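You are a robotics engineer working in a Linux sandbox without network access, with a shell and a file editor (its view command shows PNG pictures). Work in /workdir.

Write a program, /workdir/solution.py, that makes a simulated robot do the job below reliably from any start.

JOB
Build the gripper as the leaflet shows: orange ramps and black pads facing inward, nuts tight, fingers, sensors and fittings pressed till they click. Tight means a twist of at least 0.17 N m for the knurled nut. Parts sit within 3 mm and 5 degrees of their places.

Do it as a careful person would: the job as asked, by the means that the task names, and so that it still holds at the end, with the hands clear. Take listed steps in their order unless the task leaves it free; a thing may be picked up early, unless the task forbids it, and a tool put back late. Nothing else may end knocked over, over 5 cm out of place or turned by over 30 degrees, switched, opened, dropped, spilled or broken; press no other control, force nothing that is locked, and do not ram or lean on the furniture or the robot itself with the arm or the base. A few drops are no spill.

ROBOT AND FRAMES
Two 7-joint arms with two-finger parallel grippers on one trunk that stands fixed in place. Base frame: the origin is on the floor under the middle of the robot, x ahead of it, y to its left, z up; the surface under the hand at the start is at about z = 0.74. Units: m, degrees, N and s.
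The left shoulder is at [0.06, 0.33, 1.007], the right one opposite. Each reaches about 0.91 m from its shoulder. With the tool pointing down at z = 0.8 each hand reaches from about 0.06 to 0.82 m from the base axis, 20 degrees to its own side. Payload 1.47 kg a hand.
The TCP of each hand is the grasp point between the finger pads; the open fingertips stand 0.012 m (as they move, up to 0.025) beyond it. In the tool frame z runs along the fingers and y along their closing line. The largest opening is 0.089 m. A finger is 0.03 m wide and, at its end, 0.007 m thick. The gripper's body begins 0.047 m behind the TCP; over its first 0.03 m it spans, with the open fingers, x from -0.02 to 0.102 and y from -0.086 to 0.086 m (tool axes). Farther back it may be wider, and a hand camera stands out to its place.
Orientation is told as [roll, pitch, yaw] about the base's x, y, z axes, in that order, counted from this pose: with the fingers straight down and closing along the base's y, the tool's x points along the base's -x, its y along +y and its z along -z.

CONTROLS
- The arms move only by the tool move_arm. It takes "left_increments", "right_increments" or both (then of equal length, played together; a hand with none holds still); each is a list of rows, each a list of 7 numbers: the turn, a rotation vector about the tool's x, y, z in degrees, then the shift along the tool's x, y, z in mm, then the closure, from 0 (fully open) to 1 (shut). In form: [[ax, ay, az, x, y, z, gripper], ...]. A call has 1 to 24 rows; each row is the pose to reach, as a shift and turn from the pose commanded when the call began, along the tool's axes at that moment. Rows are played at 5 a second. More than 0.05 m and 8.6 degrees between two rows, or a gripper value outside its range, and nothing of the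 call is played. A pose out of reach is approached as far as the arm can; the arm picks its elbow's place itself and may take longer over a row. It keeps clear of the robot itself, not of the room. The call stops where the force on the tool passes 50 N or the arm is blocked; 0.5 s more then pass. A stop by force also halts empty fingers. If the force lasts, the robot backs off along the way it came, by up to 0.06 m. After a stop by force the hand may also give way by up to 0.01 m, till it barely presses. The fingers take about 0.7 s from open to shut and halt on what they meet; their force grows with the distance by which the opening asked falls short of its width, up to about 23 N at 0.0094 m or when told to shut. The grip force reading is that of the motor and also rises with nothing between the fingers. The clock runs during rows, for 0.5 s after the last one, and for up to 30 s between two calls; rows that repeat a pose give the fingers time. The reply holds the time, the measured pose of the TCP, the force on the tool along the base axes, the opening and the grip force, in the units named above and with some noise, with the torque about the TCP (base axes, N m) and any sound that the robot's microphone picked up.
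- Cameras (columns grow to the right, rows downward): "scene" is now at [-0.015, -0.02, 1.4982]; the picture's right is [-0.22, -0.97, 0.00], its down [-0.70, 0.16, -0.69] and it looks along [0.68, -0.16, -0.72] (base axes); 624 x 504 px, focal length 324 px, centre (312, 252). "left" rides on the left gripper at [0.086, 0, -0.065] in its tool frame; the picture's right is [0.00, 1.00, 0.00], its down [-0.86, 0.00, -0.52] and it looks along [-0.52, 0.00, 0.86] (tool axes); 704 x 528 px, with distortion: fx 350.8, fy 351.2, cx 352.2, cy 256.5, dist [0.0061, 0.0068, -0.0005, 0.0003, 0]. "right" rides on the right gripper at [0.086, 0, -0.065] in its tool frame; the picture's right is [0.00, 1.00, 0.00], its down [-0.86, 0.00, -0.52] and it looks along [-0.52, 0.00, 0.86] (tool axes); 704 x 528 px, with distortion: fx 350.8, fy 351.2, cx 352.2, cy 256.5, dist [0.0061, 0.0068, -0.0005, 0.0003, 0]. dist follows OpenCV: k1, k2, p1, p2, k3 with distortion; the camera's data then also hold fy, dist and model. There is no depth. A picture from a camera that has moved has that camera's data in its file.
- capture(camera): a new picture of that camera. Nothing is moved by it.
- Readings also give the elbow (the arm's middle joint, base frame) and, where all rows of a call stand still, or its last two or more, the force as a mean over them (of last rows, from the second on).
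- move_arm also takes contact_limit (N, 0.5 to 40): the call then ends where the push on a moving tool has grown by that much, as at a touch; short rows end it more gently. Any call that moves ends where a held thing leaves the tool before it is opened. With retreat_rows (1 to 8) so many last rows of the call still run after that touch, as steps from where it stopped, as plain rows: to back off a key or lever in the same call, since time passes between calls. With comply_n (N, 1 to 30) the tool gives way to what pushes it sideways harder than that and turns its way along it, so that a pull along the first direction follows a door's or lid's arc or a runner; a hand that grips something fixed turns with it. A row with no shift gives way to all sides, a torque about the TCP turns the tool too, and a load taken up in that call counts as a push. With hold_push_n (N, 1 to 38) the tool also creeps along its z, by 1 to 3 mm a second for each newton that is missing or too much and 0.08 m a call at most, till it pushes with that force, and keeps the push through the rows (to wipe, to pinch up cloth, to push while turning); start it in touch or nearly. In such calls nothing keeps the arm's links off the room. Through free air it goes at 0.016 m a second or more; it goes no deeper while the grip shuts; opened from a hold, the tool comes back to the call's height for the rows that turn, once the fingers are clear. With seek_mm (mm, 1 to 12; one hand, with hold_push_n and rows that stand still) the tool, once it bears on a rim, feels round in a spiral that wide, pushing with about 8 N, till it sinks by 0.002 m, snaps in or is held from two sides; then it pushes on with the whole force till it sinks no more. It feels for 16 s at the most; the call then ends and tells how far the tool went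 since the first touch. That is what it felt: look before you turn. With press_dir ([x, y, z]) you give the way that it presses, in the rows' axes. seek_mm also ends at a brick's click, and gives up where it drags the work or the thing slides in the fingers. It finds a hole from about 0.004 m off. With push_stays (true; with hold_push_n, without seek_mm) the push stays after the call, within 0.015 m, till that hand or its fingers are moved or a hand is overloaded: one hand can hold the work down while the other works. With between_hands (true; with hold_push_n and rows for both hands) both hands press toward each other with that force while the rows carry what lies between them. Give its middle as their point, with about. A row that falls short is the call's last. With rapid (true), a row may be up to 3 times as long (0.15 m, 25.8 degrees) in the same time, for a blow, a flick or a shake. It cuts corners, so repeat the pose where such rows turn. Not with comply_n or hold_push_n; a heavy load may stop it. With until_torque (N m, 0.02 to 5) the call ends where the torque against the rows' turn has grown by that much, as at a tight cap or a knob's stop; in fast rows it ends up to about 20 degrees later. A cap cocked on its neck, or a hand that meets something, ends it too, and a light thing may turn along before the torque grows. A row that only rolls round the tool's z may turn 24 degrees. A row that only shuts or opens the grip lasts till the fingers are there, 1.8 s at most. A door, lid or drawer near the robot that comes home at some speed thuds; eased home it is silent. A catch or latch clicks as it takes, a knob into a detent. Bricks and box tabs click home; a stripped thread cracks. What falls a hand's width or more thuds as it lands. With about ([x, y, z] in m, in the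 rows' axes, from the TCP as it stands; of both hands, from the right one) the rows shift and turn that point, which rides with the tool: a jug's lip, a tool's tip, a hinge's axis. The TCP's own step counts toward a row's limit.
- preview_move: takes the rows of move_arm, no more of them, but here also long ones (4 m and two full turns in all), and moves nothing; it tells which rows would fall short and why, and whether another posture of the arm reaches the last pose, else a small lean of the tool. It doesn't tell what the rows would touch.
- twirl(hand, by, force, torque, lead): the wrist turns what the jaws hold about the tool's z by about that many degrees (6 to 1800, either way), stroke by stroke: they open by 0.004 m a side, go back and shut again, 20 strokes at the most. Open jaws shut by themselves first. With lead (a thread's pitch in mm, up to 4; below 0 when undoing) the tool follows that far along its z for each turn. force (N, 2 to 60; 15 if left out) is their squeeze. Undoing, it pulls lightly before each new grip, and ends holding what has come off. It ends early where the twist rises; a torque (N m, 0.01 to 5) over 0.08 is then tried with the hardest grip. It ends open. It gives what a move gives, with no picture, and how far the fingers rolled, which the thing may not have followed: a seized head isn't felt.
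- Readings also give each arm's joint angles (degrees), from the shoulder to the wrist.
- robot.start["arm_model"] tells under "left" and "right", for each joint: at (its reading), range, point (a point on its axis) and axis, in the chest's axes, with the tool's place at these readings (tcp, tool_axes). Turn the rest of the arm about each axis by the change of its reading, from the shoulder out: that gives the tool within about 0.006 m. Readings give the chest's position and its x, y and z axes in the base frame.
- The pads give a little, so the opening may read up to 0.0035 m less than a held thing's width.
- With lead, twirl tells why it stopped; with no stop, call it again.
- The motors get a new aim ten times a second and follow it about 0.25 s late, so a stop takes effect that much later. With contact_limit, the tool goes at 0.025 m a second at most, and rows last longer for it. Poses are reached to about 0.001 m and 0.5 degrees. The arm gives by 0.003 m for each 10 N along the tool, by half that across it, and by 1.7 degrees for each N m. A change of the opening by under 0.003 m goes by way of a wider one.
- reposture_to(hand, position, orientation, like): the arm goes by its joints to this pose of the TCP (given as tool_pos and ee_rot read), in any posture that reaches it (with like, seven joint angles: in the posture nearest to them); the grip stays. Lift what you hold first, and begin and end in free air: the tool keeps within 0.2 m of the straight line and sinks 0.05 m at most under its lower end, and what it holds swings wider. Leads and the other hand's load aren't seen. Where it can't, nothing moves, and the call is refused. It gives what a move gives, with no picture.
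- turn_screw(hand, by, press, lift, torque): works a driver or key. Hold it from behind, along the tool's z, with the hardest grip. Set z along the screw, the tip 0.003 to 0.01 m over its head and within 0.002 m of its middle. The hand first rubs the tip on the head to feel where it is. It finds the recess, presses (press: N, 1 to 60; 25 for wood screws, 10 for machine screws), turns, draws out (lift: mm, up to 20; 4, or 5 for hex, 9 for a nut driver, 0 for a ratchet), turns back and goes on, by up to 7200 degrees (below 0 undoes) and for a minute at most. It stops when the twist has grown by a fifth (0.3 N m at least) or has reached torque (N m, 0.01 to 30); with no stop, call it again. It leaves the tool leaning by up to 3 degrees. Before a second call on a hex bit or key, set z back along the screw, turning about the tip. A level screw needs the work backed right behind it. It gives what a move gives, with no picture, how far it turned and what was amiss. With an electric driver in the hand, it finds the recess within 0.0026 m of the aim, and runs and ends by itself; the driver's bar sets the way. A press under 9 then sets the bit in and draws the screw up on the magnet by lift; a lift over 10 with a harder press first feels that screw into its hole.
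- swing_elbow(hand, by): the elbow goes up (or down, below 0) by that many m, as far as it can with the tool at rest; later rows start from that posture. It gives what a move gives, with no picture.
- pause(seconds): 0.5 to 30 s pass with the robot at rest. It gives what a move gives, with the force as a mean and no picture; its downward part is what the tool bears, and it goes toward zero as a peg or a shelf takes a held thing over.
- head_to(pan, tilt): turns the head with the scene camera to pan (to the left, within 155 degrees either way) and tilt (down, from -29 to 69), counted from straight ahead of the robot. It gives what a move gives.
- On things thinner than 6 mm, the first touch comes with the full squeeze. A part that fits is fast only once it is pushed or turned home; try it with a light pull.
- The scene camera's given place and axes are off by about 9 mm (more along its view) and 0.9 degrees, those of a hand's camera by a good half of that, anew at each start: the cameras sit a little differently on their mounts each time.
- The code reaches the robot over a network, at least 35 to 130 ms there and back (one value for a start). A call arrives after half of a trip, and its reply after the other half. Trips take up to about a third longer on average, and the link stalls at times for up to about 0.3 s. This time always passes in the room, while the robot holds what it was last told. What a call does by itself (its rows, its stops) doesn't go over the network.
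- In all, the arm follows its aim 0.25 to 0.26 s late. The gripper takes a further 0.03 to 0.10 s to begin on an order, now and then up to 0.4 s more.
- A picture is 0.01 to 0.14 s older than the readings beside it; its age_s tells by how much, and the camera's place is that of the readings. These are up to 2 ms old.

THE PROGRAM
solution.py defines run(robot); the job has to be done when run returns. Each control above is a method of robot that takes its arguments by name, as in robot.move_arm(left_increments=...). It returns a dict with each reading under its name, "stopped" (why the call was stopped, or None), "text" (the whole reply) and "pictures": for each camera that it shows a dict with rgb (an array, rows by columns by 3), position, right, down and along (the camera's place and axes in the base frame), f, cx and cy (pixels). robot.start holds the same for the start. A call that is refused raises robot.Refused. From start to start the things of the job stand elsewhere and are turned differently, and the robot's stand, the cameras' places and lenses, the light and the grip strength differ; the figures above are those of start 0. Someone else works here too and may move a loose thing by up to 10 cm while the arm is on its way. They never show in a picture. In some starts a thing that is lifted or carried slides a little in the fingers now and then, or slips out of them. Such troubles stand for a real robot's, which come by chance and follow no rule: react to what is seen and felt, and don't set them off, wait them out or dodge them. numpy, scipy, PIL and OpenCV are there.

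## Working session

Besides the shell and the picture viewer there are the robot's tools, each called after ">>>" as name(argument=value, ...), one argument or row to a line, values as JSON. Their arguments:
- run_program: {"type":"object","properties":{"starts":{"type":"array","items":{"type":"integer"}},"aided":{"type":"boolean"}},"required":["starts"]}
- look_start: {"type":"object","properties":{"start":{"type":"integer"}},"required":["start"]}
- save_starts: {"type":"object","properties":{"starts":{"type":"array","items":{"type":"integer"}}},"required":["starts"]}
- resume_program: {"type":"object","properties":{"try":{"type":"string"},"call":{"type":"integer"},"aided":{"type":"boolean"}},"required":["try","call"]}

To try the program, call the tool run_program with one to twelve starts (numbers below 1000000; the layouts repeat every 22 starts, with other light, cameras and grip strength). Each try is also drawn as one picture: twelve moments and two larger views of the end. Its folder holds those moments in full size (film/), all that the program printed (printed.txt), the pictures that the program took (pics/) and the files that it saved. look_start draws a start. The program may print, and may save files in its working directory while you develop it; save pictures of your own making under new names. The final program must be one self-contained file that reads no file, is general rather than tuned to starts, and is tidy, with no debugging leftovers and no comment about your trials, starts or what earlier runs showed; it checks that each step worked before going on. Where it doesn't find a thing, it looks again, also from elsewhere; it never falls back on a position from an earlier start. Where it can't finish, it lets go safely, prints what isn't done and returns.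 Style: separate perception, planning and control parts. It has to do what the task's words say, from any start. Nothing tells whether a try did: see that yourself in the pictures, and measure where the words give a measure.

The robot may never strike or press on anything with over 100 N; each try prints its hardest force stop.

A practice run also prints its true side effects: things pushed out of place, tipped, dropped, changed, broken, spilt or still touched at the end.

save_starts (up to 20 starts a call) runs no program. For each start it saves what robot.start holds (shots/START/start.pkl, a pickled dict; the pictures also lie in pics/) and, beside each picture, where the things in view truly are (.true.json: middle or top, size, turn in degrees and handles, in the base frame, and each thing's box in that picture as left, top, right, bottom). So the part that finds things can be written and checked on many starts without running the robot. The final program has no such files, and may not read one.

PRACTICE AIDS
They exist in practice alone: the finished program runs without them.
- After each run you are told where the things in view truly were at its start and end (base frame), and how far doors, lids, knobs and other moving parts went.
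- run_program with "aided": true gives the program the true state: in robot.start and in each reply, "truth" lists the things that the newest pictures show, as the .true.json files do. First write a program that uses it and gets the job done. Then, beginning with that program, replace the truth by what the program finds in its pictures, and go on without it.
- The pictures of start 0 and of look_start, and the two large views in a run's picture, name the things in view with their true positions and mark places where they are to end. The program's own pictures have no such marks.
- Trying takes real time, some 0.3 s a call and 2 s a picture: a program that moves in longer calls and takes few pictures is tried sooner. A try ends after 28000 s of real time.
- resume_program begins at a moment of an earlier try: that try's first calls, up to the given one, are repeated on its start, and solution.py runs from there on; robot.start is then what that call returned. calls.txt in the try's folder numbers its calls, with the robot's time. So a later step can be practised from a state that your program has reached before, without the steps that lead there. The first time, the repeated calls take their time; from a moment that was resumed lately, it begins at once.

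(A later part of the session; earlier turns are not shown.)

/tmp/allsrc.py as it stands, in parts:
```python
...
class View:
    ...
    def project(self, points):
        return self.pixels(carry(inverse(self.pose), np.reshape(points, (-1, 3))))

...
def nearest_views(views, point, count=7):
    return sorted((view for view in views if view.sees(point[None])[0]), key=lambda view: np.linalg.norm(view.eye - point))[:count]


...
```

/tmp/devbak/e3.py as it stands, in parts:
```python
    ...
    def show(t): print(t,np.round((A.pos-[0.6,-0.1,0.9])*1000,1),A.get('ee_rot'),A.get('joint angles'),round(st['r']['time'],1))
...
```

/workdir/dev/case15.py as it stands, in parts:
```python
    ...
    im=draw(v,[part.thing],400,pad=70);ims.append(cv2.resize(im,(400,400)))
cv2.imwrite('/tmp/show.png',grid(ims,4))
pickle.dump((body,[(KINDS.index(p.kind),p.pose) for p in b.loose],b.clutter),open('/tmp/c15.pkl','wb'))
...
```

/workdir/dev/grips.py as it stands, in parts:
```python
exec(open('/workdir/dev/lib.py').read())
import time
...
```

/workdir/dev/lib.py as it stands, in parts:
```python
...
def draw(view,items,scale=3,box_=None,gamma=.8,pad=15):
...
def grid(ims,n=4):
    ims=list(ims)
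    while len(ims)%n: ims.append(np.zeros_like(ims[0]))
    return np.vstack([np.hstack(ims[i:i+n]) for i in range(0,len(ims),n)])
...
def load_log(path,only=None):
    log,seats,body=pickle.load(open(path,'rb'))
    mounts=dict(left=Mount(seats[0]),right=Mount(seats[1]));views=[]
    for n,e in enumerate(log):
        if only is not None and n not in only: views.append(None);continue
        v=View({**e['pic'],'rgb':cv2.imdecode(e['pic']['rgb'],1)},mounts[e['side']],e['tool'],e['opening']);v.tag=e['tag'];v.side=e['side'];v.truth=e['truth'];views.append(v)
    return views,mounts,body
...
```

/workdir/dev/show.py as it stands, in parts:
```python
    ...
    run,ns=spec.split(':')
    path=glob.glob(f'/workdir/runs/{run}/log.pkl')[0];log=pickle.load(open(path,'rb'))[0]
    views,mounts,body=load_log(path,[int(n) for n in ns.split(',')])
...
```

```bash
cd /workdir; for s in 0 4 5 7 15 21; do echo "== $s"; grep -E "DROP|MAP|tumbled|>>>|MOVE" runs/032_start$s/trace.txt | awk '/DROP /{n=7} n>0{print; n--}' | cut -c1-200 | sed 's/body \[[^]]*\] [-0-9.]*//'; done
```

```text
== 0
 151.7 DROP piston [ 4.48 11.75 71.2 ]
 156.3 >>> piston: dropped on purpose
 224.2 MAP 16 views (to #39) : 13/14 [('guide bar', [-176.0, 16.0, 11.0], 0.88)] filled 0
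 293.4    tumbled piston [ -81.62 -366.87   23.08] -> 0.54 [ -78.79 -368.8    19.19] axis [-0.09 -0.99 -0.06]
 293.4    tumbled piston [ 3.33 11.79 63.41] -> 0.86 [ 4.32 11.61 67.99] axis [-0.06 -0.01  1.  ]
 293.4    tumbled piston [36.17 24.33 25.83] -> 0.43 [25.46 20.99 36.45] axis [ 0.18  0.08 -0.98]
 293.4 MAP 28 views (to #51) : 14/14 [('guide bar', [-176.0, 16.0, 11.0], 0.88), ('piston', [4.0, 12.0, 68.0], 1.0)] filled 0
 411.8 DROP left jaw [-1.94 36.25 72.19]
 416.3 >>> left jaw: dropped on purpose
 482.8 MAP 16 views (to #73) : 12/13 [('guide bar', [-177.0, 16.0, 11.0], 0.88)] filled 1
 574.5    tumbled jaw [-150.57   14.07   15.21] -> 0.41 [-154.8    26.86    0.89] axis [ 0.04  0.99 -0.11]
 574.5    tumbled jaw [ 265.54 -189.67   18.39] -> 0.26 [ 254.83 -179.24    9.18] axis [-0.41 -0.37 -0.83]
 574.5    tumbled jaw [ 180.   -135.98   31.95] -> 0.33 [ 190.63 -141.48   32.94] axis [-0.31 -0.38 -0.87]
 574.5    tumbled jaw [-148.03  -51.21   13.64] -> 0.40 [-153.38  -41.44    0.88] axis [-0.13  0.96 -0.26]
== 4
 344.6 DROP left bush [ -7.5   68.48 100.  ]
 349.4 >>> left bush: dropped on purpose
 413.9 MAP 16 views (to #68) : 10/11 [] filled 3
 481.4    tumbled bush [ -80.57 -368.34   20.06] -> 0.55 [ -80.2  -363.35   18.43] axis [-0.05 -0.1   0.99]
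 481.4    tumbled bush [-39.86  56.23  53.77] -> 0.94 [-38.32  55.06  56.95] axis [ 0.48 -0.51  0.71]
 481.4 MAP 28 views (to #80) : 11/11 [('bush', [-38.0, 55.0, 57.0], 0.71)] filled 3
 481.4 MOVE left bush: right bush at [ -58.91 -248.24    8.  ] up1.00 w16/26 lean0 u0 way st437/604 roll-2/-19 -> seat
 690.0 DROP left nut [ -3.35  61.28 100.2 ]
 694.7 >>> left nut: dropped on purpose
 762.2 MAP 16 views (to #115) : 7/8 [] filled 6
 833.6    tumbled nut [-1.24 63.06 76.86] -> 0.66 [-6.26 60.76 83.95] axis [0.96 0.21 0.17]
 833.6    tumbled nut [-148.73   -1.12   10.34] -> 0.29 [-148.9    1.    -1.9] axis [-0.52  0.44  0.73]
 833.6    tumbled nut [240.1  178.7   18.89] -> 0.37 [239.08 180.14   6.57] axis [-0.94 -0.2   0.28]
 833.6    tumbled nut [-80.48 284.68   8.15] -> 0.33 [-69.28 293.01   8.62] axis [ 0.17 -0.6   0.78]
2481.2 DROP right nut [ -1.85 -83.84 100.5 ]
2485.7 >>> right nut: dropped on purpose
2552.0 MAP 16 views (to #370) : 7/7 [('red fitting', [-57.0, -172.0, 8.0], -0.0), ('nut', [-40.0, -289.0, 11.0], 0.74)] filled 7
2552.0 MOVE right nut: right nut at [ -39.98 -288.61   10.57] up0.74 w25/35 lean18 u5 way st488/497 roll-61/-64 -> [-160.  120.    0.]
2575.2 >>> right nut: the part isn't where it was
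2639.6 MAP 16 views (to #387) : 7/7 [('nut', [-40.0, -289.0, 11.0], 0.74), ('red fitting', [-57.0, -172.0, 8.0], -0.0)] filled 7
2639.6 MOVE right nut: right nut at [ -40.15 -288.93   10.57] up0.74 w25/35 lean18 u5 way st486/497 roll-60/-64 -> [-160.  120.    0.]
3212.3 DROP right sensor [-27.64 -41.04  83.  ]
3216.9 >>> right sensor: dropped on purpose
3284.0 MAP 16 views (to #457) : 3/3 [('sensor', [-147.0, -80.0, 7.0], 0.0)] filled 11
3284.0 MOVE right sensor: left sensor at [-146.75  -80.35    7.  ] up0.00 w12/22 lean25 u-18 way st588/355 roll-40/-66 -> [-160.  120.    0.]
3325.5 MOVE right sensor: right sensor at [-160.  120.   14.] up1.00 w14/24 lean0 u0 way st504/507 roll68/47 -> seat
3362.5 MOVE left finger: left finger at [-72.56 232.71  26.  ] up1.00 w22/32 lean0 u0 way st440/593 roll-52/-36 -> seat
3393.8 MOVE right finger: right finger at [ 142.55 -219.05   26.  ] up1.00 w22/32 lean30 u5 way st592/461 roll-83/-79 -> [-160.94  120.34    0.  ]
3452.4 DROP right finger [ -3.69 -36.57 102.3 ]
3457.1 >>> right finger: dropped on purpose
3521.2 MAP 16 views (to #490) : 1/1 [('finger', [-95.0, -221.0, 12.0], 0.06)] filled 13
3521.2 MOVE right finger: right finger at [ -95.04 -220.71   11.6 ] up0.06 w22/32 lean40 u8 way st288/458 roll-6/-76 -> [-165.54  122.02    2.08]
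3564.9 MOVE right finger: right finger at [-160.  120.   26.] up1.00 w22/32 lean0 u0 way st503/556 roll88/-43 -> seat
3606.4 >>> The gripper is built.
== 5
 203.4 DROP right jaw [ -3.48 -10.38  81.31]
 208.1 >>> right jaw: dropped on purpose
 274.9 MAP 16 views (to #47) : 11/12 [] filled 2
 348.7    tumbled jaw [-62.26 284.64   8.21] -> 0.46 [-49.19 293.81  -0.86] axis [-0.98 -0.04 -0.17]
 348.7    tumbled jaw [ -1.72 -57.59  67.76] -> 0.66 [ -9.08 -44.99  70.64] axis [-0.32  0.65 -0.69]
 348.7    tumbled jaw [18.95 -5.53 50.53] -> 0.27 [21.36 -9.38 44.27] axis [-0.08 -0.85  0.52]
 348.7    tumbled jaw [ 237.22 -210.28   12.5 ] -> 0.43 [ 226.94 -198.38   26.29] axis [-0.39 -0.34 -0.86]
== 7
 163.1 DROP left jaw [ 5.71 22.01 82.61]
 167.9 >>> left jaw: dropped on purpose
 236.1 MAP 16 views (to #41) : 12/13 [] filled 1
 315.3    tumbled jaw [-36.51  -6.08  27.76] -> 0.47 [-32.25   0.84  24.39] axis [ 0.89 -0.45  0.09]
 315.3    tumbled jaw [ 221.15 -199.23   22.69] -> 0.44 [ 212.71 -195.35   11.62] axis [-0.61 -0.04 -0.79]
 315.3    tumbled jaw [-58.14   2.71  11.  ] -> 0.41 [-47.83   1.94   1.06] axis [-0.96 -0.02  0.29]
 315.3    tumbled jaw [-73.24 283.38   7.79] -> 0.44 [-65.56 290.38   5.52] axis [-0.71  0.27 -0.65]
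 777.3 DROP right jaw [ -1.62 -40.3   72.69]
 782.3 >>> right jaw: dropped on purpose
 850.8 MAP 16 views (to #125) : 11/12 [] filled 2
 929.2    tumbled jaw [-80.83 285.19   7.13] -> 0.39 [-71.06 294.71   2.88] axis [-0.93 -0.36  0.11]
 929.2    tumbled jaw [-60.    -1.72  12.34] -> 0.32 [-45.19   1.13  25.13] axis [-0.6  -0.33 -0.73]
 929.2    tumbled jaw [-146.84   46.84   16.84] -> 0.51 [-145.27   44.41   12.24] axis [ 0.57 -0.8  -0.19]
 929.2    tumbled jaw [-55.91  40.45  17.73] -> 0.42 [-47.7   41.64   9.63] axis [-0.74 -0.33  0.58]
== 15
 200.8 DROP right jaw [ -6.29 -16.97  80.  ]
 205.6 >>> right jaw: dropped on purpose
 272.9 MAP 16 views (to #48) : 12/12 [('jaw', [103.0, -33.0, 10.0], -0.0)] filled 2
 272.9 MOVE right jaw: right jaw at [103.43 -32.72  10.  ] up-0.00 w12/22 lean20 u-30 way[ 0.07 -0.34  0.94] st623/406 roll110/104 -> [-170.49  147.24    0.  ]
 315.2 MOVE right jaw: right jaw at [-170.   150.    18.5] up1.00 w12/22 lean0 u0 way st481/536 roll-13/-47 -> seat
 342.0 MOVE left bush: right bush at [ -14.26 -152.75    8.  ] up1.00 w16/26 lean0 u0 way st487/579 roll2/-23 -> seat
 360.6 DROP left bush [  6.57  81.36 101.8 ]
 365.5 >>> left bush: dropped on purpose
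 433.5 MAP 16 views (to #73) : 11/11 [] filled 3
 433.5 MOVE left bush: left bush at [  7.03 146.83   8.  ] up1.00 w16/26 lean0 u0 way st562/593 roll3/-21 -> seat
 482.2 MOVE right bush: right bush at [ 64.33 -57.81   8.  ] up1.00 w16/26 lean0 u0 way st584/521 roll39/-36 -> seat
 508.1 DROP right bush [  0.28 -62.83 100.1 ]
 512.9 >>> right bush: dropped on purpose
 580.0 MAP 16 views (to #96) : 9/10 [] filled 4
 650.4    tumbled bush [ -80.51 -368.83   20.72] -> 0.64 [ -80.66 -375.73   18.67] axis [-0.02  0.14  0.99]
 650.4    tumbled bush [  4.54 -62.96  61.39] -> 0.94 [  4.29 -62.8   60.31] axis [ 0. -0.  1.]
 650.4    tumbled bush [ 0.45 75.23 59.77] -> 0.77 [ 0.33 75.65 60.06] axis [0.01 0.   1.  ]
 650.4 MAP 28 views (to #108) : 10/10 [('bush', [4.0, -63.0, 60.0], 1.0)] filled 4
 755.5 DROP guide bar [ -3.17 -14.07 101.83]
 760.3 >>> guide bar: dropped on purpose
 829.3 MAP 16 views (to #134) : 8/9 [] filled 5
 900.4 MAP 28 views (to #146) : 9/9 [] filled 5
 900.4 >>> guide bar: there is no way to take such a part
 980.7 MAP 16 views (to #162) : 9/9 [] filled 5
 980.7 >>> guide bar: there is no way to take such a part
== 21
 932.5 DROP blue fitting [-42.09  30.41  65.3 ]
 937.5 >>> blue fitting: dropped on purpose
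1006.3 MAP 16 views (to #109) : 5/6 [] filled 8
1075.4    tumbled blue fitting [  65.17 -369.82   25.31] -> 0.28 [  72.13 -365.93   13.99] axis [0.06 0.14 0.99]
1075.4    tumbled blue fitting [ -10.69 -369.36   26.4 ] -> 0.23 [ -16.41 -364.38   15.14] axis [-0.05  0.39  0.92]
1075.4    tumbled blue fitting [-0.55 31.98 71.04] -> 0.72 [-1.33 32.21 65.73] axis [-0.26  0.11  0.96]
1075.4    tumbled blue fitting [  0.65 -33.39  71.37] -> 0.76 [ -0.09 -31.32  72.92] axis [ 0.03 -0.11  0.99]
1690.1 DROP left sensor [-53.52  62.99  65.1 ]
1695.0 >>> left sensor: dropped on purpose
1765.2 MAP 16 views (to #225) : 4/4 [('sensor', [-94.0, -14.0, 6.0], -0.0)] filled 10
1765.2 MOVE left sensor: left sensor at [ 43.63 119.6   14.  ] up1.00 w12/22 lean0 u-0 way st587/448 roll100/2 -> [-110.  120.    0.]
1808.5 MOVE left sensor: right sensor at [-110.  120.   14.] up1.00 w14/24 lean0 u0 way st540/560 roll25/56 -> seat
1841.1 MOVE right sensor: left sensor at [-94.26 -13.88   6.  ] up-0.00 w14/24 lean35 u-11 way st581/433 roll-44/-74 -> [-110.  120.    0.]
1878.1 MOVE right sensor: right sensor at [-110.  120.   14.] up1.00 w14/24 lean0 u0 way st540/507 roll-15/47 -> seat
1907.2 DROP right sensor [-52.84 -49.63  65.5 ]
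1912.1 >>> right sensor: dropped on purpose
1981.3 MAP 16 views (to #253) : 3/3 [('sensor', [-174.0, -114.0, 7.0], 0.0)] filled 11
1981.3 MOVE right sensor: left sensor at [-174.41 -113.9     7.  ] up0.00 w12/22 lean30 u-12 way st537/400 roll-66/-65 -> [-110.  120.    0.]
2025.6 MOVE right sensor: right sensor at [-110.  120.   14.] up1.00 w14/24 lean0 u0 way st540/507 roll65/47 -> seat
2063.1 MOVE left finger: right finger at [-176.52   93.89   26.  ] up1.00 w22/32 lean0 u0 way st474/585 roll-32/-38 -> seat
2097.0 MOVE right finger: right finger at [ 63.54 -87.37  26.  ] up1.00 w18/28 lean30 u-20 way st551/417 roll-56/-1 -> [-110.5   109.13    0.  ]
2149.6 DROP right finger [ -2.67 -48.37 103.8 ]
2154.5 >>> right finger: dropped on purpose
2222.3 MAP 16 views (to #286) : 0/1 [] filled 13
2296.3    tumbled finger [-48.24  -1.01  28.3 ] -> 0.29 [-45.95   4.19  25.58] axis [-0.01  0.99  0.13]
2296.3    tumbled finger [ -4.49 -46.93  84.23] -> 0.51 [ -5.06 -42.5   97.36] axis [-0.12  0.7   0.7 ]
2296.3    tumbled finger [-149.18   -0.99    9.83] -> 0.09 [-151.83  -13.1    11.85] axis [0.1  0.97 0.22]
2296.3    tumbled finger [-63.29 285.24   7.8 ] -> 0.38 [-58.7  295.75   6.21] axis [-0.92 -0.38  0.08]
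```

```bash
cd /workdir && cat > dev/bodyviews.py <<'EOF'
# bodyviews.py RUN:last ... : crops of the body in the 4 nearest views among the 28 up to 'last'
exec(open('/workdir/dev/lib.py').read())
rows=[]
for spec in sys.argv[1:]:
    run,last=spec.split(':');last=int(last)
    views,mounts,body=load_log(f'/workdir/runs/{run}/log.pkl',range(max(0,last-27),last+1));vs=[v for v in views if v]
    c=body[:3,3]+(-10,0,60);ims=[]
    for v in nearest_views(vs,c,8)[::2]:
        p=v.project(c)[0];h=115*350/np.linalg.norm(v.eye-c);ims.append(cv2.resize(draw(v,[],400,(p[0]-h,p[1]-h,p[0]+h,p[1]+h)),(400,400)))
    cv2.putText(ims[0],spec,(4,16),0,.5,(0,255,255),1);rows+=ims
cv2.imwrite('/tmp/show.png',grid(rows,4))
EOF
python dev/bodyviews.py 032_start0:85 032_start5:59 032_start7:53 032_start7:137
```

```text
(no output)
```

View /tmp/show.png

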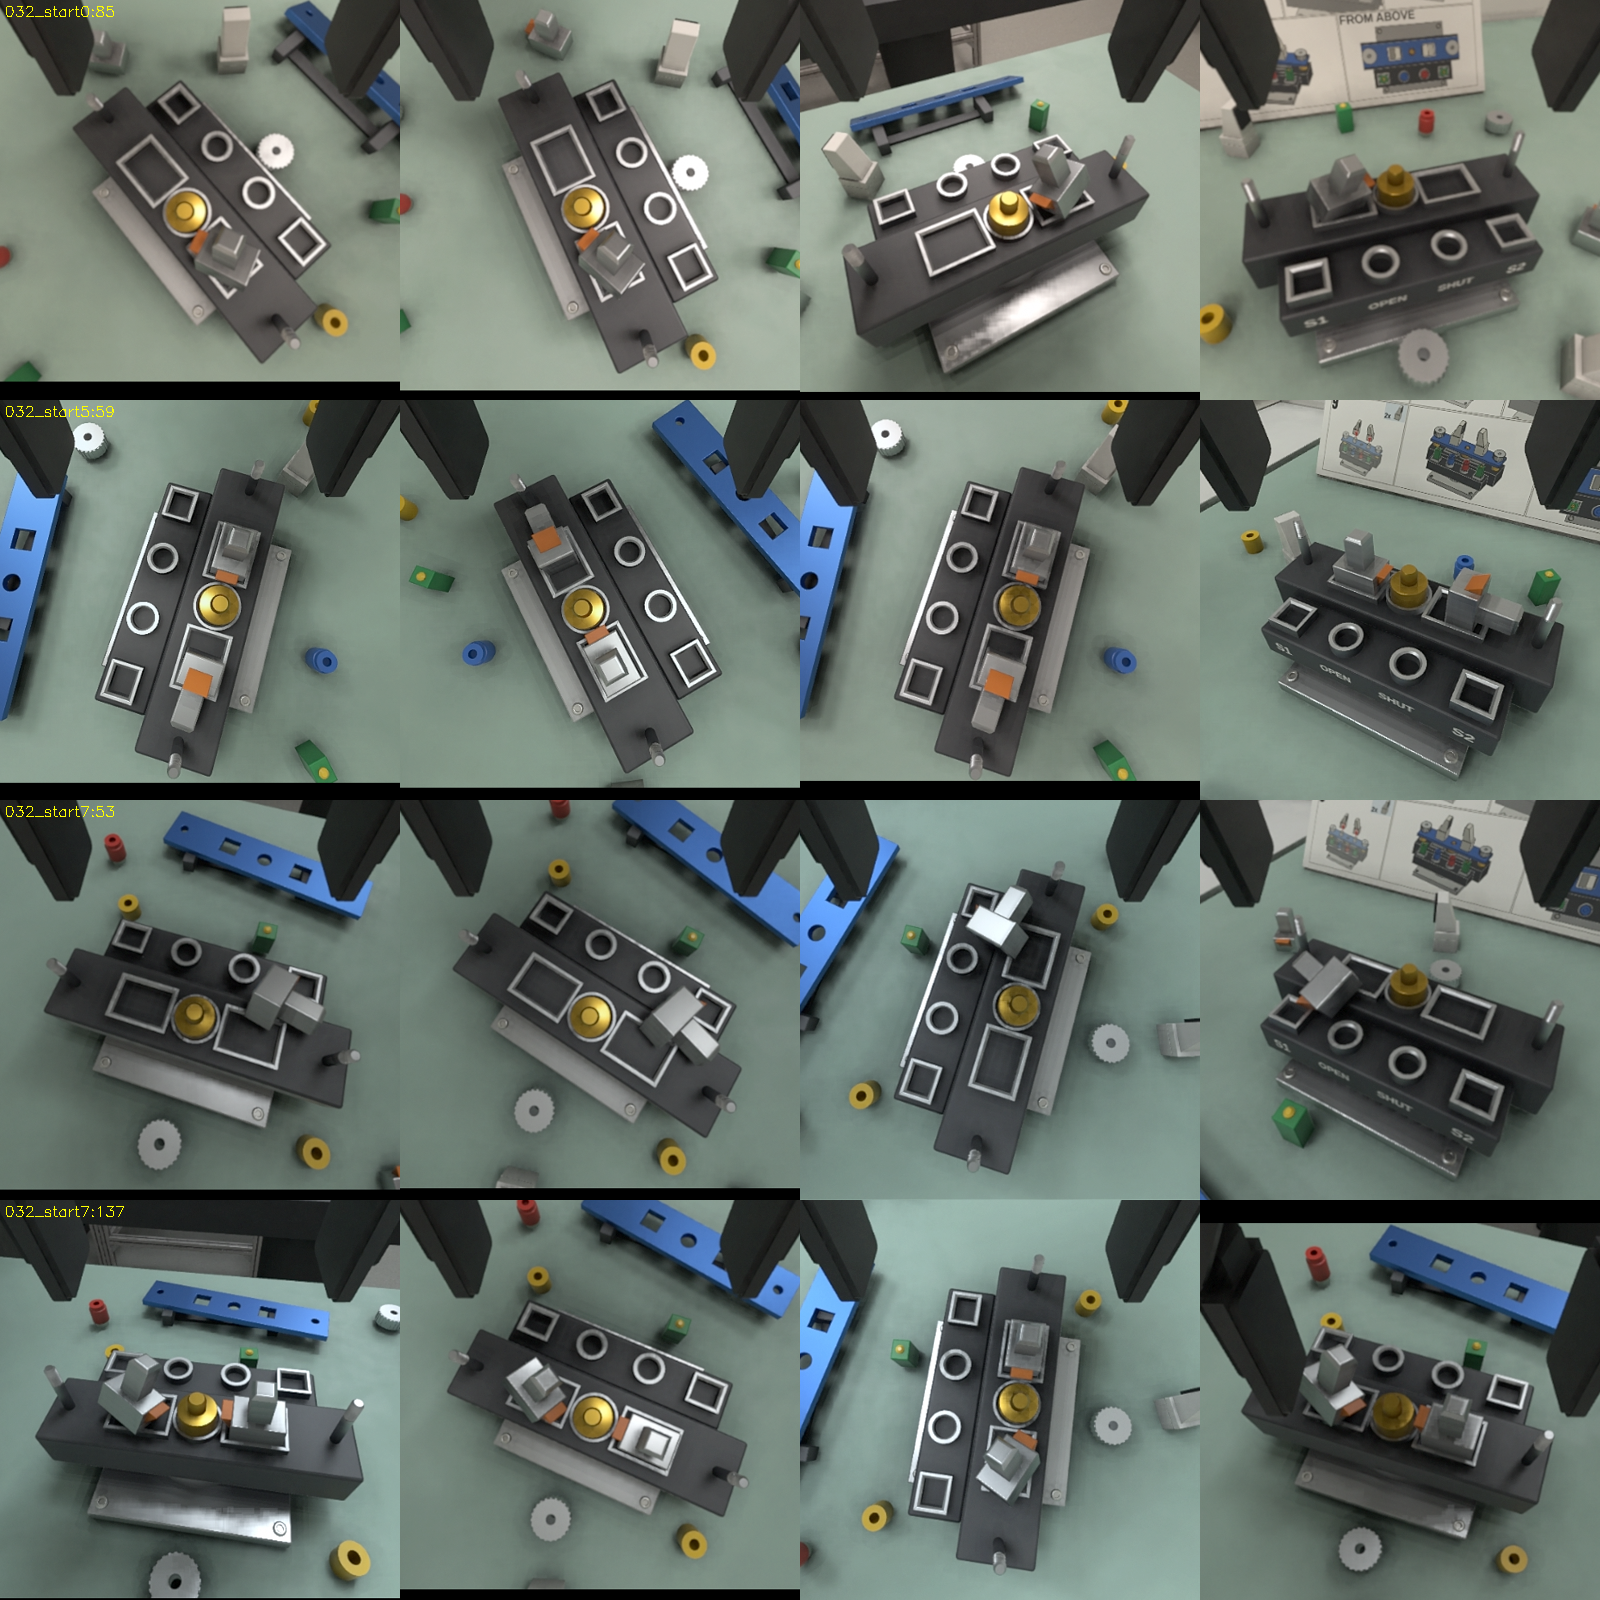

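```bash
cd /workdir && python dev/bodyviews.py 032_start4:127 032_start15:146 032_start21:121 032_start21:298
```

```text
(no output)
```

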